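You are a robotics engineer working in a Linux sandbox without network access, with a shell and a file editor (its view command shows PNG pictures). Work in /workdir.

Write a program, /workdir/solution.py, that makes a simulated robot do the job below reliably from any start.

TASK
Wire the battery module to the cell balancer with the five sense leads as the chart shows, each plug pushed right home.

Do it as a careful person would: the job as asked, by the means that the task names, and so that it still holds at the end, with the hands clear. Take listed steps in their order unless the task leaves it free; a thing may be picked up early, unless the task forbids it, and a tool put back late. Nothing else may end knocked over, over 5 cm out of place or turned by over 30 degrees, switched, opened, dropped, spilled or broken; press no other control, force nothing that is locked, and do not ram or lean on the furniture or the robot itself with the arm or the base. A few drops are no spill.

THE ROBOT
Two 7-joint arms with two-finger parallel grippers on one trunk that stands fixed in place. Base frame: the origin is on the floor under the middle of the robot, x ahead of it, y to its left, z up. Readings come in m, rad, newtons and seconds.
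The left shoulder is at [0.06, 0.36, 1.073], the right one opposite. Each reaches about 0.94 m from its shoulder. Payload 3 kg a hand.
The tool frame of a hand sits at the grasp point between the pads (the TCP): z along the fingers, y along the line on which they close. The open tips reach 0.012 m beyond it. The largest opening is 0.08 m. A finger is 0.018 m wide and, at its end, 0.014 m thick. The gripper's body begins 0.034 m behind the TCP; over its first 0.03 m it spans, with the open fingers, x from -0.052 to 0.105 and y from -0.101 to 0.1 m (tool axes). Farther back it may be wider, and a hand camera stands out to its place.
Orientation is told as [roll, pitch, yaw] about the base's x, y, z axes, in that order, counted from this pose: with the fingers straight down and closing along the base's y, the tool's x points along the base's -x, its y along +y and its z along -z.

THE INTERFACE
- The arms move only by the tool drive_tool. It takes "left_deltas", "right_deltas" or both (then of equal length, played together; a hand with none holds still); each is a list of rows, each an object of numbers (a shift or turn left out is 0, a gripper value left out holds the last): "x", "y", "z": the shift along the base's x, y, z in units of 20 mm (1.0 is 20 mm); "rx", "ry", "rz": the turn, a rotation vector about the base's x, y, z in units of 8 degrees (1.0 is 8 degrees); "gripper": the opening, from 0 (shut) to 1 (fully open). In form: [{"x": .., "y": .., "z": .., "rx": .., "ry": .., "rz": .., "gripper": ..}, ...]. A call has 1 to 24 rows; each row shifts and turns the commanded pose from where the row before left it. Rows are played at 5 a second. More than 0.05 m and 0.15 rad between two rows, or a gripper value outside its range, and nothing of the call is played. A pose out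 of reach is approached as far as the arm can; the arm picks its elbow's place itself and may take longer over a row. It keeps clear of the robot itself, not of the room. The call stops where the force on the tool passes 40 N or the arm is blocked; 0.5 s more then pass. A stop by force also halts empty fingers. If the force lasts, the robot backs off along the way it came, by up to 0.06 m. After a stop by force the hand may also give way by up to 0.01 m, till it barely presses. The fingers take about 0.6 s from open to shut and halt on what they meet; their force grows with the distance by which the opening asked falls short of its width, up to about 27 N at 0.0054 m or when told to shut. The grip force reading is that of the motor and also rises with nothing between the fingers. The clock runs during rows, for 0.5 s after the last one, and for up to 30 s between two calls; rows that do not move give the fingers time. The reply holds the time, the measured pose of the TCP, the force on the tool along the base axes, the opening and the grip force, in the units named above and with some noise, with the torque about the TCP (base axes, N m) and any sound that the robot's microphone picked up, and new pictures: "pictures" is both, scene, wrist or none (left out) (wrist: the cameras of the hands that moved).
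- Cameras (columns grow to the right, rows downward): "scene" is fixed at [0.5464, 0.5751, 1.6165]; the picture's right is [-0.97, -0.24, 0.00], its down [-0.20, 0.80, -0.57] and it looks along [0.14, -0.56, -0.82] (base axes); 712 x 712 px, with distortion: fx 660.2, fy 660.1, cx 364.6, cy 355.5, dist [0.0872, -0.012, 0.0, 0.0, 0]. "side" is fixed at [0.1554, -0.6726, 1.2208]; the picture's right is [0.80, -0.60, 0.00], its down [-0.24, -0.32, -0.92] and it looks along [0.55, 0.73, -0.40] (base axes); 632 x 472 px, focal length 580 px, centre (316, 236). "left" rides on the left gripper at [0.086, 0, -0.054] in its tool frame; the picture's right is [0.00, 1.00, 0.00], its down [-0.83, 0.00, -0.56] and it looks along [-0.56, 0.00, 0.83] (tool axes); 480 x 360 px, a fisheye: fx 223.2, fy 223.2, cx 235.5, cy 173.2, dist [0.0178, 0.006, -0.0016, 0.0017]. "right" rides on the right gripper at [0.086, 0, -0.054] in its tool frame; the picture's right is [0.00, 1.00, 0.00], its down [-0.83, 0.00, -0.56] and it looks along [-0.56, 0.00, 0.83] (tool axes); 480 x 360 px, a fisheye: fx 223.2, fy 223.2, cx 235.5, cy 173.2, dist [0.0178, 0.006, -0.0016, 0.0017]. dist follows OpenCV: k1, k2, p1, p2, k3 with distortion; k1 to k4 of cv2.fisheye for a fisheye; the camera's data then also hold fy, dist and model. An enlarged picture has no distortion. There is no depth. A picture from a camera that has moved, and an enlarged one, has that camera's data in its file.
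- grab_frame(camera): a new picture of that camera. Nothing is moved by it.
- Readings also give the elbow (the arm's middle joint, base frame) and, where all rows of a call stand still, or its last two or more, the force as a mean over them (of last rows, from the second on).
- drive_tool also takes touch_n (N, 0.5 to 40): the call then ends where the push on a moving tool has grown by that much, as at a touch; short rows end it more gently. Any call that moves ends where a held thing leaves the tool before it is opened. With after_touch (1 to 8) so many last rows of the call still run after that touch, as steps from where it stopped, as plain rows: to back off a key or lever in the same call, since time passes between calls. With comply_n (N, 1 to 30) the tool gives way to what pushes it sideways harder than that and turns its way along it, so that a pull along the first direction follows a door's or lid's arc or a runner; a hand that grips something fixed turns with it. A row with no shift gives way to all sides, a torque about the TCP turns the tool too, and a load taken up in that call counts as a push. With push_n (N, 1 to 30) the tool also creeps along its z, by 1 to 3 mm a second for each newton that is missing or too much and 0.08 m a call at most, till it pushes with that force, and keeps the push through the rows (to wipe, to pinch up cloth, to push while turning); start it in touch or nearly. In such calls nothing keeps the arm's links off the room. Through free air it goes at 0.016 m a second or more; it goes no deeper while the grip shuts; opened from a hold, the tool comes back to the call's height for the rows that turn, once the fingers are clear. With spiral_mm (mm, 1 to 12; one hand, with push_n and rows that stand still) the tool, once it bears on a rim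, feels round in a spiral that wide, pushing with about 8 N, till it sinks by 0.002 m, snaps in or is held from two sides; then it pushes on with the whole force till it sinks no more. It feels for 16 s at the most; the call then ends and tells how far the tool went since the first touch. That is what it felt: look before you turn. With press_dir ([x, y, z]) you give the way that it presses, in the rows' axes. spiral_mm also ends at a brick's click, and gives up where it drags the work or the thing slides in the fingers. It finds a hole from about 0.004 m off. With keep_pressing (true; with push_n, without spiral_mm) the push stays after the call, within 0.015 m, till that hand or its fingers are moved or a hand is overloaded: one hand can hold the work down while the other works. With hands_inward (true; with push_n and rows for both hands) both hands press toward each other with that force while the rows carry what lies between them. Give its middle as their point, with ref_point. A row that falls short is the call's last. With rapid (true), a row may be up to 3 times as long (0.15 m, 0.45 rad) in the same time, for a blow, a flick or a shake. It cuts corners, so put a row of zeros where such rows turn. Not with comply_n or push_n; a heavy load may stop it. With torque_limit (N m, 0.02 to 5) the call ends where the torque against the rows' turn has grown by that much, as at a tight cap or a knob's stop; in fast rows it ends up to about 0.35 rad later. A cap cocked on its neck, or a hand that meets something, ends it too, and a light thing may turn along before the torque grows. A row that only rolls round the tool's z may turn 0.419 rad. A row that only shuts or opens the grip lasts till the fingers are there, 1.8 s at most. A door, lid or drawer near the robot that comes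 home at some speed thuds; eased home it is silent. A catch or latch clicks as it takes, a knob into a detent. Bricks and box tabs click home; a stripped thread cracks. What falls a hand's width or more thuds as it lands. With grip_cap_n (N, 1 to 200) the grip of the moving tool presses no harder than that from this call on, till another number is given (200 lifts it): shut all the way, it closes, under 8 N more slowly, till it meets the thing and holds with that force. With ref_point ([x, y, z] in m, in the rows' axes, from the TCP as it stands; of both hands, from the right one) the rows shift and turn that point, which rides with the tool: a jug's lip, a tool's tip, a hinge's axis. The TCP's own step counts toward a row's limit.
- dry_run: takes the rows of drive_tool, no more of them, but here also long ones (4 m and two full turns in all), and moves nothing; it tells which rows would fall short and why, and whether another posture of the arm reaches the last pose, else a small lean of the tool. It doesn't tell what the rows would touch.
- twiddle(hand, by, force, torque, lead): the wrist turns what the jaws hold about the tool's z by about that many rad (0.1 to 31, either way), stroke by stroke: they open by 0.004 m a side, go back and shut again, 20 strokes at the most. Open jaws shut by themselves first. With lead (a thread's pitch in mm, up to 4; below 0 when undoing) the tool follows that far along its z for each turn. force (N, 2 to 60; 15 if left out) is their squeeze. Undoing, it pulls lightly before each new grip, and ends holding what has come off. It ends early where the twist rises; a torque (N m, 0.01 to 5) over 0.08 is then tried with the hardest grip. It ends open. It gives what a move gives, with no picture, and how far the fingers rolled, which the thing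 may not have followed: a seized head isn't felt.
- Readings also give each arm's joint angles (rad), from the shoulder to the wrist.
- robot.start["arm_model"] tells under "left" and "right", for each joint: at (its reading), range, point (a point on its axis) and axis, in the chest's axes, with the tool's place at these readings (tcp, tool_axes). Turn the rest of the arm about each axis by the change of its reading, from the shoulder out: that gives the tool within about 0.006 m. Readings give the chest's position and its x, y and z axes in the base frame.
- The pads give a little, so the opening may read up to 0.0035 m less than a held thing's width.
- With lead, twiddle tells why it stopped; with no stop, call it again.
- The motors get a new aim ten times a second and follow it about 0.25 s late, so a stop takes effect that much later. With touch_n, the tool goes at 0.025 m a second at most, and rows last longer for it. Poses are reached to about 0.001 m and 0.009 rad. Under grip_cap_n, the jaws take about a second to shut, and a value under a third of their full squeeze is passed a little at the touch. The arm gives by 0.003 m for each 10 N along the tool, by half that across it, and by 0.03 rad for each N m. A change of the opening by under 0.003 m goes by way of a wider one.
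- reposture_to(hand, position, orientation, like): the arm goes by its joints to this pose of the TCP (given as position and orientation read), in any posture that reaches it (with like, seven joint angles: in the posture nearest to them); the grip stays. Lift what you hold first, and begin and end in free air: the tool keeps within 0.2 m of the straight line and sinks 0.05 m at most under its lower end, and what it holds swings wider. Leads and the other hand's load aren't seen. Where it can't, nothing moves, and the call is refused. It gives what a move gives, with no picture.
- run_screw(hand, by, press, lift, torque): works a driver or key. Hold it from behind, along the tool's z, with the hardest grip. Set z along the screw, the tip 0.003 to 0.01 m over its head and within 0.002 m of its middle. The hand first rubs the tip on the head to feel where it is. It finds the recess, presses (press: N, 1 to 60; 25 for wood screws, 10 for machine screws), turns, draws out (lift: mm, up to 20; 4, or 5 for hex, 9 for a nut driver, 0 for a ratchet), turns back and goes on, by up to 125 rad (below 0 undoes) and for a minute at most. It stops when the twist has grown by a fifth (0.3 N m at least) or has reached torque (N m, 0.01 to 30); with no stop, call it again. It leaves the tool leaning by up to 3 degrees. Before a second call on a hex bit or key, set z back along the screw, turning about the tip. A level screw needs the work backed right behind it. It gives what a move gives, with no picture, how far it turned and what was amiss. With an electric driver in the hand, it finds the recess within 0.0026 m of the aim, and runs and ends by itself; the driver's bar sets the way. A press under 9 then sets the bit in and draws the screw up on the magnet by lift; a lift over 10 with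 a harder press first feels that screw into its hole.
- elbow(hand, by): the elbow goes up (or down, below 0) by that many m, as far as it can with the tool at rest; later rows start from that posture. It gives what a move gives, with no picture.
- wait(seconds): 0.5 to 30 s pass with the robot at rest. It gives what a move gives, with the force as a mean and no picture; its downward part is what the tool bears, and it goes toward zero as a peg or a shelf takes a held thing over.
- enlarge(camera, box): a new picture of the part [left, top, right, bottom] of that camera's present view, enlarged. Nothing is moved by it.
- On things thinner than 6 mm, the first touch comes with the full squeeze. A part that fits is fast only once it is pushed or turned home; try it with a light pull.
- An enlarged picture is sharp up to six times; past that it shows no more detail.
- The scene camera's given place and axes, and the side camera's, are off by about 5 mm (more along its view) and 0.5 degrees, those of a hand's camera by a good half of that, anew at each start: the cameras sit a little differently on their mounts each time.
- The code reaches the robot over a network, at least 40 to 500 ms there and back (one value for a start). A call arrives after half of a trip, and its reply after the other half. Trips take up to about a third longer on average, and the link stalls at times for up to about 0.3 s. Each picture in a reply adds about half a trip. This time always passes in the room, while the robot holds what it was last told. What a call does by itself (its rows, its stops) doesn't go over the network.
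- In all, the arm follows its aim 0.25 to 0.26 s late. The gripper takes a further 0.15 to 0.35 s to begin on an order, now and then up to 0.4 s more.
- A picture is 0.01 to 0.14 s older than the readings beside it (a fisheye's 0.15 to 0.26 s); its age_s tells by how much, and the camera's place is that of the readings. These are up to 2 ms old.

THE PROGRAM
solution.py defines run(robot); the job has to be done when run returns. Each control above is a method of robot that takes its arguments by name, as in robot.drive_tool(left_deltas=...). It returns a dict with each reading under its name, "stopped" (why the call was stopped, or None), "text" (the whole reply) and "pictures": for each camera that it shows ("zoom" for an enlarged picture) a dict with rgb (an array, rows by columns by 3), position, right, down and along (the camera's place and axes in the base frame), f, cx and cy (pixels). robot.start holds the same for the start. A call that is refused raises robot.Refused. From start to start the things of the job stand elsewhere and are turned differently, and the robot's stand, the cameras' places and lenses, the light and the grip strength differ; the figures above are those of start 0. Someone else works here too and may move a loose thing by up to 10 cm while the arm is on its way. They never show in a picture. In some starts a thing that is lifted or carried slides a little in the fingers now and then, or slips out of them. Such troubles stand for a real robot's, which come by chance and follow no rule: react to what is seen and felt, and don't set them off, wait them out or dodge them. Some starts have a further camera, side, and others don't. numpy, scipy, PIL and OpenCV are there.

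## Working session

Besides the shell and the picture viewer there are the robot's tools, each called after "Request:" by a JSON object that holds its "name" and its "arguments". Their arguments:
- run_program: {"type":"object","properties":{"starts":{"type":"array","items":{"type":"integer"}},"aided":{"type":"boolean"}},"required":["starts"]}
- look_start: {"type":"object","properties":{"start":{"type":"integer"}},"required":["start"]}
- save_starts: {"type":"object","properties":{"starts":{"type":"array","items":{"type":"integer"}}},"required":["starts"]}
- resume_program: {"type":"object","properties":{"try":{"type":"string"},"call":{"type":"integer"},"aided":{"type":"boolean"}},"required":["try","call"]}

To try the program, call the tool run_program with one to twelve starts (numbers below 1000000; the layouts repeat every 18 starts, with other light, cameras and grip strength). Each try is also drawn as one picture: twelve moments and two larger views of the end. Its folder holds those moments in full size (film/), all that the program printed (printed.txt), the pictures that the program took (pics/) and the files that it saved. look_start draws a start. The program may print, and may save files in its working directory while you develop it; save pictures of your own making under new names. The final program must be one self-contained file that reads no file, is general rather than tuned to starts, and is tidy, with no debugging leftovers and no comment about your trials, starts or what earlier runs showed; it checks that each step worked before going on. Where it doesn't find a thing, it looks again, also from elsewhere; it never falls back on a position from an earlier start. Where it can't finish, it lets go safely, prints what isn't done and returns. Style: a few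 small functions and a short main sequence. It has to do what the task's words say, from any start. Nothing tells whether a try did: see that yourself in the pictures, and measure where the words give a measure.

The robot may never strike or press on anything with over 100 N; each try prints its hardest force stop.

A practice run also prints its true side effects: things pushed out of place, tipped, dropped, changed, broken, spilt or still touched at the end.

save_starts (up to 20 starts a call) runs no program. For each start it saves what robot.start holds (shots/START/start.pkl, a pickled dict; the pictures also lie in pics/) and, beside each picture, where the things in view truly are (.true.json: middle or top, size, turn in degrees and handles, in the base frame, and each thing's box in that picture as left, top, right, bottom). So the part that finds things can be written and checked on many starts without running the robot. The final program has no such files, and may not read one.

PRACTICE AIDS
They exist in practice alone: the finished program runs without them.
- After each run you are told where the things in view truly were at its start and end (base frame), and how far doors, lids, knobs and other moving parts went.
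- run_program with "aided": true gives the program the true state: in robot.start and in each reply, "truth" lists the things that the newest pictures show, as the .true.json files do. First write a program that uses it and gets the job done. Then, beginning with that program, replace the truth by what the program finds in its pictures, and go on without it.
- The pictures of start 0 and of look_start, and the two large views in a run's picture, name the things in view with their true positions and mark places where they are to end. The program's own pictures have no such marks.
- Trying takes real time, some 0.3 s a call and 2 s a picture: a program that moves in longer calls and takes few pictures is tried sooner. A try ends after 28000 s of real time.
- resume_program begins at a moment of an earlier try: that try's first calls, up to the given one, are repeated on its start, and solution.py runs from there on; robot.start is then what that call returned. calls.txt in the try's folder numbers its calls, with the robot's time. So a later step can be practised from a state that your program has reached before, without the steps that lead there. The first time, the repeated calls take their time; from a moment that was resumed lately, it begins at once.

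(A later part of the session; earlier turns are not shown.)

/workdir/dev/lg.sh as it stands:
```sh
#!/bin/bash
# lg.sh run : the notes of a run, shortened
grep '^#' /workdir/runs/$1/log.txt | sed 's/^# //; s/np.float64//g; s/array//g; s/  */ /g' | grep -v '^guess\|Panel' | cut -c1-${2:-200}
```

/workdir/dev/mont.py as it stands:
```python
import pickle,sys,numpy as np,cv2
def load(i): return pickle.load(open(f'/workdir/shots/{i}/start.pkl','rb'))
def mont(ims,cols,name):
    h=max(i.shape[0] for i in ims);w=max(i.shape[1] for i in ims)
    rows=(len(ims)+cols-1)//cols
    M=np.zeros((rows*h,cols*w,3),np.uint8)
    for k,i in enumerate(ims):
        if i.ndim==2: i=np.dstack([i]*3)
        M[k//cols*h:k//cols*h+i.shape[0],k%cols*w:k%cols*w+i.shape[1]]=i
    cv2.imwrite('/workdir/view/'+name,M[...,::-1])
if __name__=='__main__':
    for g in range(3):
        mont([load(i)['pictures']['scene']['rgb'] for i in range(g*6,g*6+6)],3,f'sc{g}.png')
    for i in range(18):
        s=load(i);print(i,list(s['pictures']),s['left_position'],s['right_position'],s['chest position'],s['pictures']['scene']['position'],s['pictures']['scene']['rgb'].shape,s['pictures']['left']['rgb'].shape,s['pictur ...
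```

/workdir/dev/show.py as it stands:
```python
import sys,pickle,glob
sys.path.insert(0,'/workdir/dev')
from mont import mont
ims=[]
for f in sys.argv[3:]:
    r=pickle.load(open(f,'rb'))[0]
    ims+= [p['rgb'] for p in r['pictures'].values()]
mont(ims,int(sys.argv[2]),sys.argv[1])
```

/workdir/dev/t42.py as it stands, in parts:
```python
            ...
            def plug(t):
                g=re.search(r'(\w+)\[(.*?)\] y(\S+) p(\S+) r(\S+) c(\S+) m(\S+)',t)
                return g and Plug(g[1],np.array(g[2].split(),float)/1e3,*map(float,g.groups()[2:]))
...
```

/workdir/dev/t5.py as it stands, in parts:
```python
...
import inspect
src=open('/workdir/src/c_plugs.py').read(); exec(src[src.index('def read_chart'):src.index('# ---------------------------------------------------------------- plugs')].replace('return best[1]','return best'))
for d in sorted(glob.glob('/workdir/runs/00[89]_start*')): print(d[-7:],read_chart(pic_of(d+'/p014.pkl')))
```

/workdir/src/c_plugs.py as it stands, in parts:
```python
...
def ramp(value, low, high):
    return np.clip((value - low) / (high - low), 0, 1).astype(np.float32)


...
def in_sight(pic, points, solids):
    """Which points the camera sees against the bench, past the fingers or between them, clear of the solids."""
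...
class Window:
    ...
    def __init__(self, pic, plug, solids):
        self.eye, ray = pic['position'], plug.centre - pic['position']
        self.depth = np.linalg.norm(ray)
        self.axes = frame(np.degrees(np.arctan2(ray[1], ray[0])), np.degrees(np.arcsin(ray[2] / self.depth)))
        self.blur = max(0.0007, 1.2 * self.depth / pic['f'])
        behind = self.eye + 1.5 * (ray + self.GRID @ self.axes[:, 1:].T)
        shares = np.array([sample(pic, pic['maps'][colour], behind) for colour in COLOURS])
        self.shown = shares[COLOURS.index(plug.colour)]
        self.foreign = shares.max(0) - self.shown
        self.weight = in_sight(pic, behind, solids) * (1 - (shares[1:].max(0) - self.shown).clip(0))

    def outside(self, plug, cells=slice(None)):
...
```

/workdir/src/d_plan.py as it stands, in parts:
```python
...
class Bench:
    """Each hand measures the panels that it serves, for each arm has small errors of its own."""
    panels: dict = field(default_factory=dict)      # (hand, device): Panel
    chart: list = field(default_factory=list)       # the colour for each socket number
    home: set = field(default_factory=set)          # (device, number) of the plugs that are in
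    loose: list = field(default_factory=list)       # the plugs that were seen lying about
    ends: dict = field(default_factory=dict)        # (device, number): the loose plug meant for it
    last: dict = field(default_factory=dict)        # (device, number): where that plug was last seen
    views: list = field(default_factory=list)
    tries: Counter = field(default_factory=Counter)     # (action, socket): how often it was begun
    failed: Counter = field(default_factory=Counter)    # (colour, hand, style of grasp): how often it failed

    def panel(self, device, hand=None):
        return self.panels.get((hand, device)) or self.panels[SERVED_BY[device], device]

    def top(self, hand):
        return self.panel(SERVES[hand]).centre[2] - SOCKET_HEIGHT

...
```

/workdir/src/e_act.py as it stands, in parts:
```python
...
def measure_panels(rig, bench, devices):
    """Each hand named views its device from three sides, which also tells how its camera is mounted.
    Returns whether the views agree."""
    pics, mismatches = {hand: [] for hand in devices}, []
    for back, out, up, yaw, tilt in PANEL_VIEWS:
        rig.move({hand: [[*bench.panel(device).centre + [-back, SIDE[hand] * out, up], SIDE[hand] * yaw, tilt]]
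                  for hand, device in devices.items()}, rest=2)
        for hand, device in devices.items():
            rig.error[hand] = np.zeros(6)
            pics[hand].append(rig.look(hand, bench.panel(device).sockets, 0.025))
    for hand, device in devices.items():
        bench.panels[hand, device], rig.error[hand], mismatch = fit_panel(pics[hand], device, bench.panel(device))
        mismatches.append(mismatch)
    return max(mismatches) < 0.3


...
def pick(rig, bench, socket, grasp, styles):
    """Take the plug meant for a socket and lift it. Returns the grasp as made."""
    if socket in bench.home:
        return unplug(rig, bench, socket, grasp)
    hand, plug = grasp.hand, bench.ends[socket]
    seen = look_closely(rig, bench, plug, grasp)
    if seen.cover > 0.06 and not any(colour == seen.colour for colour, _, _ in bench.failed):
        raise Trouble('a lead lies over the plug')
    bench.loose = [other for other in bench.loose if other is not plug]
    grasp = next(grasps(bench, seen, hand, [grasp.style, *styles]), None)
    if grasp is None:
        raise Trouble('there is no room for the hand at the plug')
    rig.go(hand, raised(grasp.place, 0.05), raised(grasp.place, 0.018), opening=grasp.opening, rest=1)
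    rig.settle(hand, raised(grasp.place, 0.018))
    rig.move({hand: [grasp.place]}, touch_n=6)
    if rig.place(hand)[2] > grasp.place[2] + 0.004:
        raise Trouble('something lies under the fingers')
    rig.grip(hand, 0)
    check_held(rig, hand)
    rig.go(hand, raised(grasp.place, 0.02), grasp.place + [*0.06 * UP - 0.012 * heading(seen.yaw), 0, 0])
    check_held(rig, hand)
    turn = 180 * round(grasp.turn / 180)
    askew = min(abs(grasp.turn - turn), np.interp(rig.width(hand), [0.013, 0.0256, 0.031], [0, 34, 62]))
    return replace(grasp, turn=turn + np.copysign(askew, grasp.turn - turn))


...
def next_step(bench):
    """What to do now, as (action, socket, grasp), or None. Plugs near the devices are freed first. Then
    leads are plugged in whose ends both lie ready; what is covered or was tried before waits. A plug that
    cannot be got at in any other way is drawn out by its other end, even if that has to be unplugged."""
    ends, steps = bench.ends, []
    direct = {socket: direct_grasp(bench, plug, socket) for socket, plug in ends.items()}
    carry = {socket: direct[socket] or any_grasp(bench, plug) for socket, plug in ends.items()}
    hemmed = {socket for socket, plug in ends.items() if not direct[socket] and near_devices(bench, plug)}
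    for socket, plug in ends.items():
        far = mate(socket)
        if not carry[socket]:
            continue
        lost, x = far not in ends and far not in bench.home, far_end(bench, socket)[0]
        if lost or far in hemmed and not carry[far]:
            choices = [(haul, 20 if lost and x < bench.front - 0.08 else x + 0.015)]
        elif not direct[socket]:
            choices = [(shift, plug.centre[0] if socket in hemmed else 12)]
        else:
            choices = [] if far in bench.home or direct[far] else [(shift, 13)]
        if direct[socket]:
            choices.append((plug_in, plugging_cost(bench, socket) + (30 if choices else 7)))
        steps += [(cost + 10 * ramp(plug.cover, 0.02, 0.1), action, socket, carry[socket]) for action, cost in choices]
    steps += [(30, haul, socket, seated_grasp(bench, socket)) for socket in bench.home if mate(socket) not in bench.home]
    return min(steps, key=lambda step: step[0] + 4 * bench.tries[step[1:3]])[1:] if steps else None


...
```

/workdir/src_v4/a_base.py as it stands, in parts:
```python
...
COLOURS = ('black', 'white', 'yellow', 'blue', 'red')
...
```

```bash
cd /workdir && sed -i 's/return max(mismatches) < 0.3/return max(mismatches) < 1/' src/e_act.py && for r in 201 204 209; do echo == $r; dev/lg.sh 020_start$r 170 | grep -v '^fit' | grep -B4 -A1 'TROUBLE\|False\|PRESSED' | grep -v '^--' ; done; for r in runs/020*; do grep '^# gaps' $r/log.txt | tr -d "'\n" ; echo; done; grep -c 'heard: pop' runs/020*/log.txt | grep -v :0
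```

```text
== 201
ends m0(182,69,94)0 b0(135,-166,-89)-15 m1(136,208,85)0 b1(180,-30,-94)0 m2(126,-5,81)ch b2(124,-234,-92)0 m4(117,62,79)ch/0.02 b4(195,-170,-101)0
STEP ('module', 2) shift left (28, 0, 0.011)
ends m0(182,67,95)0 b0(134,-165,-90)-15 m1(136,211,84)0 b1(180,-27,-93)0 m2(189,-16,90)c b2(124,-235,-91)0 m4(166,46,125)c b4(192,-159,-101)0
STEP ('balancer', 0) plug_in right (-15, 18.0, -0.005)
TROUBLE there is no room for the hand at the plug
ends m0(182,67,95)0 b0(135,-164,-90)-15 m1(136,211,84)0 b1(180,-27,-93)0 m2(190,-16,90)c b2(124,-236,-91)0 m4(166,46,125)c b4(192,-159,-101)0
held seen [-0. 0.9 2.1] 0.5 true []
depth [-4.8956 -0.0204 1.6884 0.127 -1.9381] True
ends m4(174,54,127)-15
STEP ('module', 4) plug_in left (-15, 18.0, -0.005)
TROUBLE a lead lies over the plug
ends m4(174,54,127)-28
== 204
held seen [-0. -0.4 -0.7] 0.5 true []
depth [ 0.7119 0.6635 0.6126 -0.8205 -1.4224] True
ends m0(115,-152,72)c b0(180,-381,-71)0 m1(128,162,86)0 m2(171,124,97)0 m3(202,52,90)0 b3(202,-188,-90)0 m4(132,33,77)c
STEP ('balancer', 3) plug_in right (0, 18.0, -0.005)
TROUBLE the plug is no longer where it was
ends m0(115,-152,73)c b0(181,-380,-71)0 m1(128,162,86)0 m2(171,124,97)0 m3(202,51,90)0 b3(202,-188,-90)15 m4(132,33,77)c
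held seen [0. 0.6 0.6] -1.9 true []
depth [ 0.5496 0.0433 0.5786 -0.6955 -1.5752] True
ends m0(115,-152,73)X b0(180,-381,-71)0 b3(198,-169,-94)15 m4(132,33,78)c
STEP ('balancer', 3) plug_in right (15, 18.0, -0.005)
TROUBLE the plug is no longer where it was
ends m0(115,-152,73)X b0(181,-381,-71)0 b3(198,-170,-93)-15 m4(132,33,78)c
held seen [-0. 0.5 -0.1] -5.3 true []
depth [ 0.6874 -0.5517 0.313 0.3822 -2.0524] True
ends b3(197,-162,-93)-15 m4(120,57,-23)0/0.04
STEP ('module', 4) plug_in left (0, 18.0, -0.005)
TROUBLE a lead lies over the plug
ends b3(197,-162,-93)-15 m4(120,57,-23)15/0.04
held seen [-0. -0.6 0.7] -0.5 true []
depth [-1.1016 0.4649 1.7958 -0.4552 -2.6611] True
gaps {'b0': -0.5, 'b1': 1.1, 'b2': 0.1, 'b3': -0.0, 'b4': 0.5}
gaps {'m0': -0.3, 'm1': 0.3, 'm2': 0.3, 'm3': -0.0, 'm4': 0.1}
PRESSED ('balancer', 1) True
gaps {'b0': -0.6, 'b1': 0.9, 'b2': 0.1, 'b3': -0.0, 'b4': 0.4}
== 209
held seen [-0. 2.3 0.3] -2.4 true []
depth [-0.6959 0.0645 0.6743 -0.0162 -1.2498] True
ends b0(177,-76,-105)15/0.16
STEP ('balancer', 0) plug_in right (15, 18.0, -0.005)
TROUBLE a lead lies over the plug
ends b0(177,-76,-105)28/0.15
held seen [-0. 2.9 3.4] -4.8 true []
depth [-11.1234 0.7644 5.1011 0.2093 -2.1478] True
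gaps {'b0': -0.6, 'b1': 0.1, 'b2': 0.9, 'b3': -0.0, 'b4': 0.3}
gaps {'m0': -0.5, 'm1': -0.0, 'm2': 0.4, 'm3': 0.2, 'm4': 0.0}
PRESSED ('balancer', 2) True
gaps {'b0': -0.5, 'b1': 0.1, 'b2': 0.2, 'b3': -0.0, 'b4': 0.3}
# gaps {b0: -0.5, b1: 0.4, b2: 0.1, b3: -0.0, b4: 0.4}# gaps {m0: -0.3, m1: 0.3, m2: 0.1, m3: -0.0, m4: 0.2}
# gaps {b0: -0.0, b1: 0.3, b2: 0.4, b3: 0.1, b4: -0.1}# gaps {m0: -0.3, m1: 0.1, m2: 0.1, m3: 0.1, m4: -0.0}
# gaps {b0: -0.4, b1: 0.2, b2: 0.2, b3: -0.0, b4: 0.1}# gaps {m0: -0.6, m1: 0.0, m2: 0.1, m3: -0.0, m4: 0.1}

# gaps {b0: -0.5, b1: 1.1, b2: 0.1, b3: -0.0, b4: 0.5}# gaps {m0: -0.3, m1: 0.3, m2: 0.3, m3: -0.0, m4: 0.1}# gaps {b0: -0.6, b1: 0.9, b2: 0.1, b3: -0.0, b4: 0.4}# gaps {m0: -0.5, m1: 0.1, m2: 0.3, m3: -0.0, m4: 0.1}
# gaps {b0: -0.6, b1: 0.4, b2: 0.0, b3: -0.0, b4: 0.2}# gaps {m0: -0.8, m1: -0.0, m2: 0.2, m3: 0.0, m4: 0.2}
# gaps {b0: -0.8, b1: 0.1, b2: 0.1, b3: -0.0, b4: 0.1}# gaps {m0: -0.7, m1: 0.0, m2: 0.1, m3: -0.0, m4: 0.0}
# gaps {b0: -0.2, b1: 0.4, b2: 0.3, b3: -0.0, b4: 0.1}# gaps {m0: -0.9, m1: -0.0, m2: 0.2, m3: 0.0, m4: 0.1}
# gaps {b0: -0.2, b1: 0.7, b2: 0.6, b3: 0.2, b4: -0.0}# gaps {m0: -0.7, m1: 0.1, m2: -0.0, m3: 0.0, m4: 0.3}
# gaps {b0: -0.6, b1: 0.1, b2: 0.9, b3: -0.0, b4: 0.3}# gaps {m0: -0.5, m1: -0.0, m2: 0.4, m3: 0.2, m4: 0.0}# gaps {b0: -0.5, b1: 0.1, b2: 0.2, b3: -0.0, b4: 0.3}# gaps {m0: -0.6, m1: -0.0, m2: 0.3, m3: 0.0, m4: 0.1}
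```

```bash
cd /workdir && grep -B9 'no longer' runs/020_start204/log.txt | cut -c1-150; N=$(grep -B9 'no longer' runs/020_start204/log.txt | grep enlarge | awk '{printf "runs/020_start204/p%03d.pkl ", $1}'); python3 dev/show.py a.png 4 $N
```

```text
152 grab_frame right None
# ends m0(115,-152,72)c b0(180,-381,-71)0 m1(128,162,86)0 m2(171,124,97)0 m3(202,52,90)0 b3(202,-188,-90)0 m4(132,33,77)c
# STEP ('balancer', 3) plug_in right (0, 18.0, -0.005)
153 307.5 drive r 14 [0.5123, -0.199, 0.8672] [-0.1, -9.9, -89.6] F [0.3, -0.2, -0.1] w 0.023 q [1.4, 0.3, -1.0, 2.4, 0.2, 0.6, 1.8]
154 enlarge right [237, 59, 375, 197]
155 310.3 drive r 6 [0.569, -0.1974, 0.8375] [-0.1, -17.9, -89.8] F [-0.3, 0.4, 0.4] w 0.023 q [1.2, 0.6, -0.9, 2.2, 0.3, 0.7, 1.8]
156 enlarge right [153, 48, 327, 223]
# fit None
# guess blue[ 570.3 -203.2  746.7] y-89.8 p-0.1 r4 c0.00 m0.14
# TROUBLE the plug is no longer where it was
--
216 grab_frame right None
# ends m0(115,-152,73)X b0(180,-381,-71)0 b3(198,-169,-94)15 m4(132,33,78)c
# STEP ('balancer', 3) plug_in right (15, 18.0, -0.005)
217 451.6 drive r 13 [0.5168, -0.1921, 0.8695] [0.0, -10.0, -78.6] F [0.0, 0.3, 0.3] w 0.0291 q [1.3, 0.3, -0.9, 2.4, 0.1, 0.6, 1.7]
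218 enlarge right [236, 57, 373, 194]
219 454.3 drive r 6 [0.5715, -0.1806, 0.8414] [-0.4, -17.9, -78.5] F [0.5, 0.7, 0.1] w 0.0291 q [1.2, 0.6, -0.8, 2.2, 0.2, 0.6, 1.7]
220 enlarge right [154, 44, 327, 216]
# fit None
# guess blue[ 573.8 -184.6  746.7] y-94.0 p-0.2 r2 c0.00 m0.13
# TROUBLE the plug is no longer where it was
```

View /workdir/view/a.png

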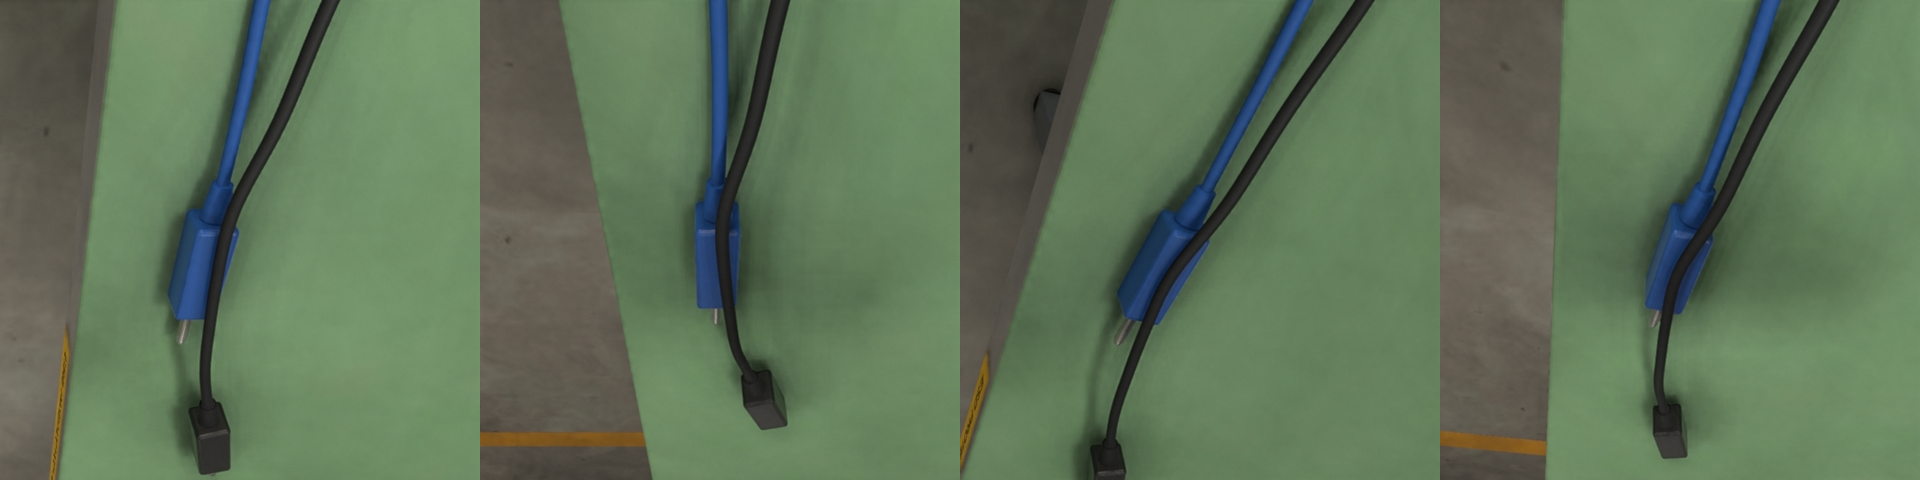

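```bash
cd /workdir && cp src/c_plugs.py /tmp/c_new.py && python3 - <<'E'
def sub(p,old,new):
    s=open(p).read(); assert s.count(old)==1,(p,old); open(p,'w').write(s.replace(old,new))
sub('src/c_plugs.py',"""        self.weight = in_sight(pic, behind, solids) * (1 - (shares[1:].max(0) - self.shown).clip(0))
""","""        shares[0] *= 0.6    # black may also be a shadow
        self.weight = in_sight(pic, behind, solids) * (1 - (shares.max(0) - self.shown).clip(0))
""")
sub('src/c_plugs.py',"self.shown = shares[COLOURS.index(plug.colour)]","self.shown = shares[COLOURS.index(plug.colour)].copy()")
E
cd dev && R=$(cd ../runs; ls -d 014_start7[2-6] 015_start9* 017_* 019_*) && python3 t43.py /tmp/new2.pkl $R 020_start204 && cat > t47.py <<'E'
import pickle,sys,numpy as np
np.set_printoptions(precision=1,suppress=True,linewidth=200)
o=pickle.load(open(sys.argv[1],'rb')); n=pickle.load(open(sys.argv[2],'rb'))
for r in o,n:
    for x in r:
        if x[4] is not None: x[4][3]=(x[4][3]+180)%180-90
    e=np.array([x[4] for x in r if x[4] is not None]); print(len(e),np.percentile(abs(e),[50,90,97,99],axis=0).T.round(2).tolist())
for a,b in zip(o,n):
    if (a[4] is None)!=(b[4] is None) or a[4] is None or abs(a[4]-b[4])[:3].max()>1 or abs(a[4][3]-b[4][3])>3:
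        print(a[:3],a[3] and np.round(a[3],2)*100,b[3] and np.round(b[3],2)*100,a[4],b[4],a[5] and round(a[5]*1e3))
for b in n[len(o):]: print(b[:4])
E
python3 t47.py /tmp/new.pkl /tmp/new2.pkl
```

```text
421
401 [[0.62, 1.67, 2.5, 5.02], [0.65, 1.62, 2.31, 2.75], [0.72, 2.04, 3.45, 4.65], [0.4, 13.39, 85.26, 89.69]]
403 [[0.62, 1.64, 2.46, 5.0], [0.66, 1.6, 2.3, 2.75], [0.72, 1.92, 3.26, 4.22], [0.4, 12.72, 84.03, 89.62]]
('014_start74', 260, 'red') None [19. 17.] None [-0.5 -1.1  0.7 -0.8] 2
('014_start74', 386, 'white') [16.  0.] [15.  0.] [ 1.2 -0.6 -2.1 88.9] [  1.3  -0.3  -0.7 -89.5] 3
('015_start96', 169, 'red') [28. 10.] [26. 28.] [-3.5 -1.7  5.4  1.5] [-0.2 -0.6 -1.2 -0.3] 4
('015_start96', 257, 'red') [19.  2.] [17.  4.] [-0.9  0.8  1.  -1.7] [-0.9  0.3  0.1  1.5] 4
('017_start91', 132, 'yellow') None [25. 17.] None [ 0.1 -1.1 -1.2 -0.1] 3
('017_start91', 278, 'yellow') [22. 13.] [20. 12.] [-0.2 -0.9 -6.5 -1.2] [-0.2 -1.1 -1.6 -0.6] 3
('020_start204', 28, 'red', (np.float64(0.08940729484001776), np.float64(9.565143443900443e-10)))
('020_start204', 45, 'yellow', (np.float64(0.10105242430690811), np.float64(7.368129307284184e-11)))
('020_start204', 61, 'yellow', (np.float64(0.10362465806192617), np.float64(6.330927722233857e-10)))
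('020_start204', 77, 'black', (np.float64(0.1307166110195399), np.float64(1.304291538826255e-11)))
('020_start204', 98, 'yellow', (np.float64(0.09536461925329794), np.float64(8.22063630715326e-10)))
('020_start204', 116, 'white', (np.float64(0.15267816794161987), np.float64(1.00902202862777e-09)))
('020_start204', 135, 'red', (np.float64(0.10406580462093089), np.float64(9.614348131143927e-11)))
('020_start204', 154, 'blue', (np.float64(0.1960134976657831), np.float64(0.15956985163052642)))
('020_start204', 163, 'blue', (np.float64(0.1048796923882372), np.float64(4.3339420117388084e-10)))
('020_start204', 182, 'yellow', (np.float64(0.10766283252572484), np.float64(3.220522628247579e-10)))
('020_start204', 200, 'white', (np.float64(0.14593311700519643), np.float64(1.6889192072999288e-11)))
('020_start204', 218, 'blue', (np.float64(0.18569097051250436), np.float64(0.15204835762822733)))
('020_start204', 228, 'black', (np.float64(0.1568498095702849), np.float64(1.8546316148103254e-12)))
('020_start204', 245, 'black', (np.float64(0.1884366310933662), np.float64(0.0)))
('020_start204', 265, 'black', (np.float64(0.1718463391919866), np.float64(2.0528292386600966e-09)))
('020_start204', 285, 'red', (np.float64(0.16463281674305463), np.float64(0.09963841795492683)))
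('020_start204', 294, 'red', (np.float64(0.16565999534871145), np.float64(0.09640558386854897)))
('020_start204', 311, 'blue', (np.float64(0.09914323098947735), np.float64(9.847701099478228e-11)))
```

```bash
cd /workdir && python3 - <<'E'
def sub(p,old,new):
    s=open(p).read(); assert s.count(old)==1,(p,old); open(p,'w').write(s.replace(old,new))
sub('src/c_plugs.py',"""        self.shown = shares[COLOURS.index(plug.colour)].copy()
        self.foreign = shares.max(0) - self.shown
        shares[0] *= 0.6    # black may also be a shadow
        self.weight = in_sight(pic, behind, solids) * (1 - (shares.max(0) - self.shown).clip(0))
""","""        self.shown = shares[COLOURS.index(plug.colour)]
        self.foreign = shares.max(0) - self.shown
        hidden = np.maximum(0.6 * shares[0], shares[1:].max(0)) - self.shown    # black may be a mere shadow
        self.weight = in_sight(pic, behind, solids) * (1 - hidden.clip(0))
""")
sub('src/d_plan.py',"""    views: list = field(default_factory=list)
""","""    covered: set = field(default_factory=set)       # (device, number) of the plugs seen under another lead
    views: list = field(default_factory=list)
""")
sub('src/e_act.py',"""    if seen.cover > 0.06 and not any(colour == seen.colour for colour, _, _ in bench.failed):
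        raise""","""    if seen.cover > 0.06 and socket not in bench.covered:
        bench.covered.add(socket)
        raise""")
sub('src/e_act.py',"""    bench.loose = [other for other in bench.loose if other is not plug]
""","""    bench.covered.discard(socket)
    bench.loose = [other for other in bench.loose if other is not plug]
""")
sub('src/e_act.py',"""        steps += [(cost + 10 * ramp(plug.cover, 0.02, 0.1), action, socket, carry[socket]) for action, cost in choices]
""","""        waits = max(ramp(plug.cover, 0.02, 0.1), socket in bench.covered)
        steps += [(cost + 10 * waits, action, socket, carry[socket]) for action, cost in choices]
""")
E
./mk.sh
```

```text
(no output)
```

Request:
{"name": "run_program", "arguments": {"starts": [203,210,211,212,213,214,215,216,217,221,239,257]}}

```text
start 203: the program ran to its end; ended at 680 s after 368 calls; force stops 1, the hardest at 42 N; side effects: none; picture: runs/021_start203/film.png
truly, at the start (base frame, m): black sense lead middle [0.748, 0.225, 0.742]; black plug middle [0.753, 0.496, 0.747], turned 179.0 degrees; black plug middle [0.744, -0.047, 0.747], turned 179.0 degrees; white sense lead middle [0.652, 0.192, 0.742]; white plug middle [0.663, 0.464, 0.747], turned 177.0 degrees; white plug middle [0.657, -0.079, 0.747], turned -176.0 degrees; yellow sense lead middle [0.732, 0.143, 0.743]; yellow plug middle [0.74, 0.414, 0.747], turned 179.0 degrees; yellow plug middle [0.725, -0.129, 0.747], turned -174.0 degrees; blue sense lead middle [0.63, -0.004, 0.742]; blue plug middle [0.612, 0.267, 0.747], turned -176.0 degrees; blue plug middle [0.649, -0.275, 0.747], turned -176.0 degrees; red sense lead middle [0.729, -0.049, 0.742]; red plug middle [0.68, 0.218,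 0.747], turned -169.0 degrees; red plug middle [0.78, -0.315, 0.747], turned -169.0 degrees
truly, at the end (base frame, m): black sense lead middle [0.649, 0.176, 0.758]; black plug middle [0.76, 0.305, 0.79], turned 90.0 degrees; black plug middle [0.76, 0.005, 0.79], turned -153.0 degrees; white sense lead middle [0.653, 0.15, 0.76]; white plug middle [0.76, 0.265, 0.79], turned 90.0 degrees; white plug middle [0.76, -0.035, 0.79], turned -90.0 degrees; yellow sense lead middle [0.653, 0.098, 0.758]; yellow plug middle [0.76, 0.225, 0.79], turned 90.0 degrees; yellow plug middle [0.76, -0.075, 0.79], turned -90.0 degrees; blue sense lead middle [0.636, 0.032, 0.762]; blue plug middle [0.76, 0.185, 0.79], turned 90.0 degrees; blue plug middle [0.76, -0.115, 0.79], turned -90.0 degrees; red sense lead middle [0.66, 0.01, 0.765]; red plug middle [0.76, 0.145, 0.79], turned 90.0 degrees; red plug middle [0.76, -0.155, 0.79], turned -91.0 degrees
All five leads are plugged in.
{'shift': 5, 'trouble': 2, 'haul': 2, 'plug_in': 11}

start 210: the program ran to its end; ended at 607 s after 318 calls; force stops 0; side effects: none; picture: runs/021_start210/film.png
truly, at the start (base frame, m): black sense lead middle [0.642, 0.247, 0.742]; black plug middle [0.645, 0.519, 0.747], turned 179.0 degrees; black plug middle [0.638, -0.025, 0.747], turned 179.0 degrees; white sense lead middle [0.578, 0.148, 0.742]; white plug middle [0.583, 0.419, 0.747], turned 179.0 degrees; white plug middle [0.57, -0.123, 0.747], turned 180.0 degrees; yellow sense lead middle [0.714, 0.227, 0.742]; yellow plug middle [0.686, 0.498, 0.747], turned -174.0 degrees; yellow plug middle [0.741, -0.043, 0.747], turned -174.0 degrees; blue sense lead middle [0.58, 0.05, 0.743]; blue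 plug middle [0.563, 0.318, 0.747], turned 172.0 degrees; blue plug middle [0.582, -0.216, 0.747], turned 165.0 degrees; red sense lead middle [0.685, 0.128, 0.743]; red plug middle [0.607, 0.387, 0.747], turned -151.0 degrees; red plug middle [0.736, -0.139, 0.747], turned -170.0 degrees
truly, at the end (base frame, m): black sense lead middle [0.641, 0.253, 0.758]; black plug middle [0.76, 0.405, 0.79], turned 90.0 degrees; black plug middle [0.76, 0.105, 0.79], turned -90.0 degrees; white sense lead middle [0.638, 0.209, 0.762]; white plug middle [0.76, 0.365, 0.79], turned 174.0 degrees; white plug middle [0.76, 0.065, 0.79], turned -90.0 degrees; yellow sense lead middle [0.656, 0.205, 0.757]; yellow plug middle [0.76, 0.325, 0.79], turned 90.0 degrees; yellow plug middle [0.76, 0.025, 0.79], turned -90.0 degrees; blue sense lead middle [0.645, 0.124, 0.764]; blue plug middle [0.76, 0.285, 0.79], turned -74.0 degrees; blue plug middle [0.76, -0.015, 0.79], turned -90.0 degrees; red sense lead middle [0.638, 0.098, 0.76]; red plug middle [0.76, 0.245, 0.79], turned 90.0 degrees; red plug middle [0.76, -0.055, 0.79], turned -90.0 degrees
All five leads are plugged in.
{'shift': 4, 'haul': 1, 'plug_in': 11, 'trouble': 2, 'press': 1}

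start 211: the program ran to its end; ended at 847 s after 365 calls; force stops 0; side effects: none; picture: runs/021_start211/film.png
truly, at the start (base frame, m): black sense lead middle [0.674, 0.227, 0.742]; black plug middle [0.689, 0.499, 0.747], turned 177.0 degrees; black plug middle [0.659, -0.044, 0.747], turned 177.0 degrees; white sense lead middle [0.605, 0.236, 0.742]; white plug middle [0.606, 0.508, 0.747], turned 180.0 degrees; white plug middle [0.603, -0.036, 0.747], turned 180.0 degrees; yellow sense lead middle [0.76, 0.226, 0.742]; yellow plug middle [0.771, 0.498, 0.747], turned 178.0 degrees; yellow plug middle [0.75, -0.046, 0.747], turned 177.0 degrees; blue sense lead middle [0.746, 0.01, 0.743]; blue plug middle [0.734, 0.281, 0.747], turned -169.0 degrees; blue plug middle [0.757, -0.261, 0.747], turned -177.0 degrees; red sense lead middle [0.736, 0.145, 0.742]; red plug middle [0.754, 0.416, 0.747], turned 178.0 degrees; red plug middle [0.713, -0.125, 0.747], turned 176.0 degrees
truly, at the end (base frame, m): black sense lead middle [0.656, 0.167, 0.758]; black plug middle [0.76, 0.355, 0.79], turned 58.0 degrees; black plug middle [0.76, 0.055, 0.79], turned -90.0 degrees; white sense lead middle [0.64, 0.179, 0.76]; white plug middle [0.76, 0.315, 0.79], turned 90.0 degrees; white plug middle [0.76, 0.015, 0.79], turned -90.0 degrees; yellow sense lead middle [0.649, 0.133, 0.759]; yellow plug middle [0.76, 0.275, 0.79], turned 90.0 degrees; yellow plug middle [0.76, -0.025, 0.79], turned -18.0 degrees; blue sense lead middle [0.643, 0.073, 0.761]; blue plug middle [0.76, 0.235, 0.79], turned -107.0 degrees; blue plug middle [0.759, -0.065, 0.79], turned -85.0 degrees; red sense lead middle [0.663, 0.09, 0.762]; red plug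 middle [0.76, 0.195, 0.79], turned 90.0 degrees; red plug middle [0.76, -0.105, 0.79], turned -91.0 degrees
All five leads are plugged in.
{'shift': 4, 'haul': 2, 'plug_in': 10}

start 212: the program ran to its end; ended at 513 s after 287 calls; force stops 0; side effects: none; picture: runs/021_start212/film.png
truly, at the start (base frame, m): black sense lead middle [0.699, 0.123, 0.743]; black plug middle [0.762, 0.387, 0.747], turned 168.0 degrees; black plug middle [0.652, -0.144, 0.747], turned 173.0 degrees; white sense lead middle [0.574, 0.109, 0.742]; white plug middle [0.579, 0.381, 0.747], turned 179.0 degrees; white plug middle [0.568, -0.163, 0.747], turned 179.0 degrees; yellow sense lead middle [0.721, 0.13, 0.742]; yellow plug middle [0.701, 0.401, 0.747], turned -175.0 degrees; yellow plug middle [0.745, -0.141, 0.747], turned -175.0 degrees; blue sense lead middle [0.609, 0.039, 0.742]; blue plug middle [0.618, 0.311, 0.747], turned 178.0 degrees; blue plug middle [0.599, -0.233, 0.747], turned 178.0 degrees; red sense lead middle [0.692, 0.004, 0.743]; red plug middle [0.687, 0.274, 0.747], turned -178.0 degrees; red plug middle [0.702, -0.266, 0.747], turned -179.0 degrees
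truly, at the end (base frame, m): black sense lead middle [0.637, 0.159, 0.759]; black plug middle [0.76, 0.305, 0.79], turned 90.0 degrees; black plug middle [0.76, 0.005, 0.789], turned -90.0 degrees; white sense lead middle [0.637, 0.118, 0.762]; white plug middle [0.76, 0.265, 0.79], turned 90.0 degrees; white plug middle [0.76, -0.035, 0.79], turned -90.0 degrees; yellow sense lead middle [0.666, 0.114, 0.761]; yellow plug middle [0.76, 0.225, 0.79], turned 90.0 degrees; yellow plug middle [0.76, -0.075, 0.79], turned 90.0 degrees; blue sense lead middle [0.638, 0.039, 0.76]; blue plug middle [0.76, 0.185, 0.79], turned 90.0 degrees; blue plug middle [0.76, -0.115, 0.79], turned -91.0 degrees; red sense lead middle [0.652, -0.001, 0.757]; red plug middle [0.76, 0.145, 0.79], turned 90.0 degrees; red plug middle [0.76, -0.155, 0.79], turned -90.0 degrees
All five leads are plugged in.
{'shift': 3, 'haul': 1, 'plug_in': 10}

start 213: the program ran to its end; ended at 582 s after 306 calls; force stops 0; side effects: none; picture: runs/021_start213/film.png
truly, at the start (base frame, m): black sense lead middle [0.76, 0.234, 0.742]; black plug middle [0.782, 0.505, 0.747], turned 174.0 degrees; black plug middle [0.741, -0.038, 0.747], turned 176.0 degrees; white sense lead middle [0.575, 0.093, 0.742]; white plug middle [0.564, 0.364, 0.747], turned -178.0 degrees; white plug middle [0.587, -0.179, 0.747], turned -178.0 degrees; yellow sense lead middle [0.723, 0.114, 0.742]; yellow plug middle [0.726, 0.386, 0.747], turned 179.0 degrees; yellow plug middle [0.719, -0.158, 0.747], turned 179.0 degrees; blue sense lead middle [0.639, 0.175, 0.742]; blue plug middle [0.605, 0.445, 0.747], turned -173.0 degrees; blue plug middle [0.672, -0.095, 0.747], turned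 -173.0 degrees; red sense lead middle [0.7, 0.041, 0.742]; red plug middle [0.698, 0.313, 0.747], turned -180.0 degrees; red plug middle [0.702, -0.231, 0.747], turned -180.0 degrees
truly, at the end (base frame, m): black sense lead middle [0.65, 0.234, 0.757]; black plug middle [0.76, 0.355, 0.79], turned 90.0 degrees; black plug middle [0.76, 0.055, 0.79], turned 108.0 degrees; white sense lead middle [0.637, 0.16, 0.761]; white plug middle [0.76, 0.315, 0.79], turned 90.0 degrees; white plug middle [0.76, 0.015, 0.79], turned -90.0 degrees; yellow sense lead middle [0.639, 0.129, 0.76]; yellow plug middle [0.76, 0.275, 0.79], turned 90.0 degrees; yellow plug middle [0.76, -0.025, 0.79], turned -90.0 degrees; blue sense lead middle [0.647, 0.114, 0.761]; blue plug middle [0.76, 0.235, 0.79], turned 90.0 degrees; blue plug middle [0.76, -0.065, 0.79], turned -88.0 degrees; red sense lead middle [0.644, 0.033, 0.757]; red plug middle [0.76, 0.195, 0.79], turned 90.0 degrees; red plug middle [0.76, -0.105, 0.79], turned -90.0 degrees
All five leads are plugged in.
{'shift': 5, 'haul': 1, 'plug_in': 10}

start 214: the program ran to its end; ended at 504 s after 270 calls; force stops 0; side effects: none; picture: runs/021_start214/film.png
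truly, at the start (base frame, m): black sense lead middle [0.651, -0.017, 0.742]; black plug middle [0.648, 0.255, 0.747], turned -179.0 degrees; black plug middle [0.653, -0.289, 0.747], turned -180.0 degrees; white sense lead middle [0.575, 0.094, 0.742]; white plug middle [0.588, 0.365, 0.747], turned 177.0 degrees; white plug middle [0.562, -0.178, 0.747], turned 177.0 degrees; yellow sense lead middle [0.702, 0.094, 0.742]; yellow plug middle [0.692, 0.365, 0.747], turned -177.0 degrees; yellow plug middle [0.715, -0.177, 0.747], turned -178.0 degrees; blue sense lead middle [0.625, 0.081, 0.742]; blue plug middle [0.641, 0.352, 0.747], turned 177.0 degrees; blue plug middle [0.609, -0.191, 0.747], turned 177.0 degrees; red sense lead middle [0.681, 0.012, 0.743]; red plug middle [0.709, 0.276, 0.747], turned -179.0 degrees; red plug middle [0.692, -0.254, 0.747], turned 176.0 degrees
truly, at the end (base frame, m): black sense lead middle [0.67, 0.055, 0.761]; black plug middle [0.76, 0.255, 0.79], turned 14.0 degrees; black plug middle [0.76, -0.045, 0.79], turned -90.0 degrees; white sense lead middle [0.639, 0.055, 0.764]; white plug middle [0.76, 0.215, 0.79], turned 90.0 degrees; white plug middle [0.76, -0.085, 0.79], turned -90.0 degrees; yellow sense lead middle [0.638, 0.027, 0.759]; yellow plug middle [0.76, 0.175, 0.79], turned 90.0 degrees; yellow plug middle [0.76, -0.125, 0.79], turned 120.0 degrees; blue sense lead middle [0.64, 0.004, 0.762]; blue plug middle [0.76, 0.135, 0.79], turned 90.0 degrees; blue plug middle [0.76, -0.165, 0.79], turned -48.0 degrees; red sense lead middle [0.644, -0.031, 0.761]; red plug middle [0.76, 0.095, 0.79], turned 90.0 degrees; red plug middle [0.76, -0.205, 0.79], turned -90.0 degrees
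All five leads are plugged in.
{'shift': 4, 'plug_in': 10}

start 215: the program ran to its end; ended at 687 s after 352 calls; force stops 0; side effects: none; picture: runs/021_start215/film.png
truly, at the start (base frame, m): black sense lead middle [0.645, 0.266, 0.742]; black plug middle [0.635, 0.538, 0.747], turned -178.0 degrees; black plug middle [0.655, -0.006, 0.747], turned -178.0 degrees; white sense lead middle [0.576, 0.313, 0.742]; white plug middle [0.587, 0.585, 0.747], turned 178.0 degrees; white plug middle [0.566, 0.041, 0.747], turned 178.0 degrees; yellow sense lead middle [0.714, 0.271, 0.742]; yellow plug middle [0.707, 0.543, 0.747], turned -174.0 degrees; yellow plug middle [0.722, 0.0, 0.747], turned -179.0 degrees; blue sense lead middle [0.676, 0.116, 0.742]; blue plug middle [0.669, 0.388, 0.747], turned -179.0 degrees; blue plug middle [0.683, -0.156, 0.747], turned -179.0 degrees; red sense lead middle [0.73, 0.14, 0.744]; red plug middle [0.648, 0.396, 0.748], turned -155.0 degrees; red plug middle [0.77, -0.128, 0.747], turned -173.0 degrees
truly, at the end (base frame, m): black sense lead middle [0.644, 0.287, 0.757]; black plug middle [0.76, 0.455, 0.79], turned 90.0 degrees; black plug middle [0.76, 0.155, 0.79], turned -90.0 degrees; white sense lead middle [0.638, 0.27, 0.76]; white plug middle [0.76, 0.415, 0.789], turned 90.0 degrees; white plug middle [0.76, 0.115, 0.79], turned -90.0 degrees; yellow sense lead middle [0.642, 0.217, 0.757]; yellow plug middle [0.76, 0.375, 0.79], turned 90.0 degrees; yellow plug middle [0.76, 0.075, 0.79], turned -90.0 degrees; blue sense lead middle [0.651, 0.171, 0.761]; blue plug middle [0.76, 0.335, 0.79], turned -90.0 degrees; blue plug middle [0.76, 0.035, 0.79], turned -90.0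 degrees; red sense lead middle [0.648, 0.151, 0.756]; red plug middle [0.76, 0.295, 0.79], turned 90.0 degrees; red plug middle [0.759, -0.005, 0.79], turned -90.0 degrees
All five leads are plugged in.
{'shift': 5, 'haul': 1, 'plug_in': 12, 'trouble': 2}

start 216: the program ran to its end; ended at 538 s after 297 calls; force stops 0; side effects: none; picture: runs/021_start216/film.png
truly, at the start (base frame, m): black sense lead middle [0.662, 0.113, 0.743]; black plug middle [0.657, 0.384, 0.747], turned -178.0 degrees; black plug middle [0.722, -0.145, 0.752], turned -148.0 degrees; white sense lead middle [0.569, -0.017, 0.742]; white plug middle [0.562, 0.255, 0.747], turned -179.0 degrees; white plug middle [0.575, -0.289, 0.747], turned -179.0 degrees; yellow sense lead middle [0.726, 0.069, 0.742]; yellow plug middle [0.731, 0.341, 0.747], turned 179.0 degrees; yellow plug middle [0.72, -0.203, 0.747], turned 179.0 degrees; blue sense lead middle [0.663, -0.123, 0.742]; blue plug middle [0.625, 0.146, 0.747], turned -172.0 degrees; blue plug middle [0.701, -0.392, 0.747], turned -172.0 degrees; red sense lead middle [0.674, -0.02, 0.743]; red plug middle [0.693, 0.249, 0.747], turned 175.0 degrees; red plug middle [0.646, -0.288, 0.747], turned 175.0 degrees
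truly, at the end (base frame, m): black sense lead middle [0.662, 0.066, 0.758]; black plug middle [0.76, 0.255, 0.79], turned 90.0 degrees; black plug middle [0.76, -0.045, 0.79], turned -90.0 degrees; white sense lead middle [0.637, 0.063, 0.761]; white plug middle [0.76, 0.214, 0.79], turned 91.0 degrees; white plug middle [0.76, -0.085, 0.79], turned -90.0 degrees; yellow sense lead middle [0.639, 0.033, 0.758]; yellow plug middle [0.76, 0.175, 0.79], turned 90.0 degrees; yellow plug middle [0.76, -0.125, 0.79], turned -90.0 degrees; blue sense lead middle [0.652, -0.043, 0.761]; blue plug middle [0.76, 0.135, 0.79], turned 112.0 degrees; blue plug middle [0.76, -0.165, 0.79], turned -90.0 degrees; red sense lead middle [0.662, -0.029, 0.756]; red plug middle [0.76, 0.095, 0.79], turned 90.0 degrees; red plug middle [0.76, -0.205, 0.79], turned -90.0 degrees
All five leads are plugged in.
{'shift': 4, 'plug_in': 11, 'trouble': 1}

start 217: the program ran to its end; ended at 761 s after 339 calls; force stops 1, the hardest at 40 N; side effects: none; picture: runs/021_start217/film.png
truly, at the start (base frame, m): black sense lead middle [0.713, 0.302, 0.742]; black plug middle [0.77, 0.568, 0.747], turned 168.0 degrees; black plug middle [0.655, 0.036, 0.747], turned 168.0 degrees; white sense lead middle [0.592, 0.32, 0.742]; white plug middle [0.593, 0.588, 0.747], turned -180.0 degrees; white plug middle [0.592, 0.062, 0.747], turned 155.0 degrees; yellow sense lead middle [0.757, 0.173, 0.742]; yellow plug middle [0.716, 0.441, 0.747], turned -164.0 degrees; yellow plug middle [0.776, -0.098, 0.747], turned -176.0 degrees; blue sense lead middle [0.568, 0.229, 0.743]; blue plug middle [0.613, 0.493, 0.747], turned 175.0 degrees; blue plug middle [0.566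, -0.035, 0.747], turned 180.0 degrees; red sense lead middle [0.703, 0.057, 0.743]; red plug middle [0.708, 0.329, 0.747], turned -179.0 degrees; red plug middle [0.677, -0.213, 0.747], turned 173.0 degrees
truly, at the end (base frame, m): black sense lead middle [0.677, 0.318, 0.763]; black plug middle [0.76, 0.455, 0.79], turned 90.0 degrees; black plug middle [0.76, 0.155, 0.79], turned -90.0 degrees; white sense lead middle [0.649, 0.292, 0.759]; white plug middle [0.76, 0.415, 0.79], turned 90.0 degrees; white plug middle [0.76, 0.115, 0.79], turned -90.0 degrees; yellow sense lead middle [0.676, 0.207, 0.759]; yellow plug middle [0.76, 0.375, 0.79], turned 78.0 degrees; yellow plug middle [0.76, 0.075, 0.79], turned -90.0 degrees; blue sense lead middle [0.709, 0.205, 0.781]; blue plug middle [0.76, 0.335, 0.79], turned 90.0 degrees; blue plug middle [0.76, 0.035, 0.79], turned -90.0 degrees; red sense lead middle [0.661, 0.107, 0.757]; red plug middle [0.76, 0.295, 0.79], turned 90.0 degrees; red plug middle [0.76, -0.005, 0.79], turned -90.0 degrees
All five leads are plugged in.
{'shift': 5, 'trouble': 2, 'plug_in': 11, 'press': 1}

start 221: the program ran to its end; ended at 547 s after 283 calls; force stops 0; side effects: none; picture: runs/021_start221/film.png
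truly, at the start (base frame, m): black sense lead middle [0.748, 0.225, 0.742]; black plug middle [0.753, 0.496, 0.747], turned 179.0 degrees; black plug middle [0.744, -0.047, 0.747], turned 179.0 degrees; white sense lead middle [0.652, 0.192, 0.742]; white plug middle [0.663, 0.464, 0.747], turned 177.0 degrees; white plug middle [0.657, -0.079, 0.747], turned -176.0 degrees; yellow sense lead middle [0.732, 0.143, 0.743]; yellow plug middle [0.74, 0.414, 0.747], turned 179.0 degrees; yellow plug middle [0.725, -0.129, 0.747], turned -174.0 degrees; blue sense lead middle [0.63, -0.004, 0.742]; blue plug middle [0.612, 0.267, 0.747], turned -176.0 degrees; blue plug middle [0.649, -0.275, 0.747], turned -176.0 degrees; red sense lead middle [0.729, -0.049, 0.742]; red plug middle [0.68, 0.218, 0.747], turned -169.0 degrees; red plug middle [0.78, -0.315, 0.747], turned -169.0 degrees
truly, at the end (base frame, m): black sense lead middle [0.646, 0.172, 0.755]; black plug middle [0.76, 0.305, 0.79], turned 90.0 degrees; black plug middle [0.76, 0.005, 0.79], turned -91.0 degrees; white sense lead middle [0.649, 0.142, 0.758]; white plug middle [0.76, 0.265, 0.79], turned 90.0 degrees; white plug middle [0.76, -0.035, 0.79], turned -91.0 degrees; yellow sense lead middle [0.651, 0.105, 0.759]; yellow plug middle [0.76, 0.225, 0.79], turned 90.0 degrees; yellow plug middle [0.76, -0.075, 0.79], turned -121.0 degrees; blue sense lead middle [0.637, 0.026, 0.761]; blue plug middle [0.76, 0.185, 0.79], turned 90.0 degrees; blue plug middle [0.76, -0.115, 0.79], turned -90.0 degrees; red sense lead middle [0.638, -0.013, 0.761]; red plug middle [0.76, 0.145, 0.79], turned 90.0 degrees; red plug middle [0.76, -0.155, 0.79], turned 175.0 degrees
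All five leads are plugged in.
{'shift': 4, 'haul': 1, 'plug_in': 10}

start 239: the program ran to its end; ended at 556 s after 294 calls; force stops 0; side effects: none; picture: runs/021_start239/film.png
truly, at the start (base frame, m): black sense lead middle [0.748, 0.225, 0.742]; black plug middle [0.753, 0.496, 0.747], turned 179.0 degrees; black plug middle [0.744, -0.047, 0.747], turned 179.0 degrees; white sense lead middle [0.652, 0.192, 0.742]; white plug middle [0.663, 0.464, 0.747], turned 177.0 degrees; white plug middle [0.657, -0.079, 0.747], turned -176.0 degrees; yellow sense lead middle [0.732, 0.143, 0.743]; yellow plug middle [0.74, 0.414, 0.747], turned 179.0 degrees; yellow plug middle [0.725, -0.129, 0.747], turned -174.0 degrees; blue sense lead middle [0.63, -0.004, 0.742]; blue plug middle [0.612, 0.267, 0.747], turned -176.0 degrees; blue plug middle [0.649, -0.275, 0.747], turned -176.0 degrees; red sense lead middle [0.729, -0.049, 0.742]; red plug middle [0.68, 0.218, 0.747], turned -169.0 degrees; red plug middle [0.78, -0.315, 0.747], turned -169.0 degrees
truly, at the end (base frame, m): black sense lead middle [0.662, 0.193, 0.757]; black plug middle [0.76, 0.305, 0.79], turned 90.0 degrees; black plug middle [0.76, 0.005, 0.79], turned -69.0 degrees; white sense lead middle [0.671, 0.157, 0.759]; white plug middle [0.76, 0.265, 0.79], turned 90.0 degrees; white plug middle [0.76, -0.035, 0.79], turned -90.0 degrees; yellow sense lead middle [0.637, 0.08, 0.761]; yellow plug middle [0.76, 0.225, 0.79], turned 90.0 degrees; yellow plug middle [0.76, -0.075, 0.79], turned -90.0 degrees; blue sense lead middle [0.647, 0.013, 0.758]; blue plug middle [0.76, 0.185, 0.79], turned 90.0 degrees; blue plug middle [0.76, -0.116, 0.79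], turned -89.0 degrees; red sense lead middle [0.644, -0.019, 0.757]; red plug middle [0.76, 0.145, 0.79], turned 90.0 degrees; red plug middle [0.76, -0.155, 0.79], turned -90.0 degrees
All five leads are plugged in.
{'shift': 3, 'haul': 1, 'plug_in': 10}

start 257: the program ran to its end; ended at 1053 s after 459 calls; force stops 2, the hardest at 60 N; side effects: none; picture: runs/021_start257/film.png
truly, at the start (base frame, m): black sense lead middle [0.748, 0.225, 0.742]; black plug middle [0.753, 0.496, 0.747], turned 179.0 degrees; black plug middle [0.744, -0.047, 0.747], turned 179.0 degrees; white sense lead middle [0.652, 0.192, 0.742]; white plug middle [0.663, 0.464, 0.747], turned 177.0 degrees; white plug middle [0.657, -0.079, 0.747], turned -176.0 degrees; yellow sense lead middle [0.732, 0.143, 0.743]; yellow plug middle [0.74, 0.414, 0.747], turned 179.0 degrees; yellow plug middle [0.725, -0.129, 0.747], turned -174.0 degrees; blue sense lead middle [0.63, -0.004, 0.742]; blue plug middle [0.612, 0.267, 0.747], turned -176.0 degrees; blue plug middle [0.649, -0.275, 0.747], turned -176.0 degrees; red sense lead middle [0.729, -0.049, 0.742]; red plug middle [0.68, 0.218, 0.747], turned -169.0 degrees; red plug middle [0.78, -0.315, 0.747], turned -169.0 degrees; wiring chart middle [1.036, -0.2, 0.902], turned -87.0 degrees
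truly, at the end (base frame, m): black sense lead middle [0.659, 0.119, 0.765]; black plug middle [0.76, 0.305, 0.79], turned 90.0 degrees; black plug middle [0.76, 0.005, 0.79], turned -80.0 degrees; white sense lead middle [0.648, 0.091, 0.761]; white plug middle [0.76, 0.264, 0.79], turned 91.0 degrees; white plug middle [0.76, -0.035, 0.79], turned -90.0 degrees; yellow sense lead middle [0.641, 0.067, 0.757]; yellow plug middle [0.76, 0.225, 0.79], turned 90.0 degrees; yellow plug middle [0.76, -0.075, 0.79], turned -79.0 degrees; blue sense lead middle [0.639, 0.025, 0.758]; blue plug middle [0.76, 0.185, 0.79], turned 90.0 degrees; blue plug middle [0.76, -0.115, 0.79], turned -90.0 degrees; red sense lead middle [0.666, 0.007, 0.758]; red plug middle [0.76, 0.145, 0.79], turned 90.0 degrees; red plug middle [0.76, -0.155, 0.79], turned 89.0 degrees
All five leads are plugged in.
{'shift': 4, 'haul': 2, 'plug_in': 14, 'trouble': 3, 'press': 2}
```

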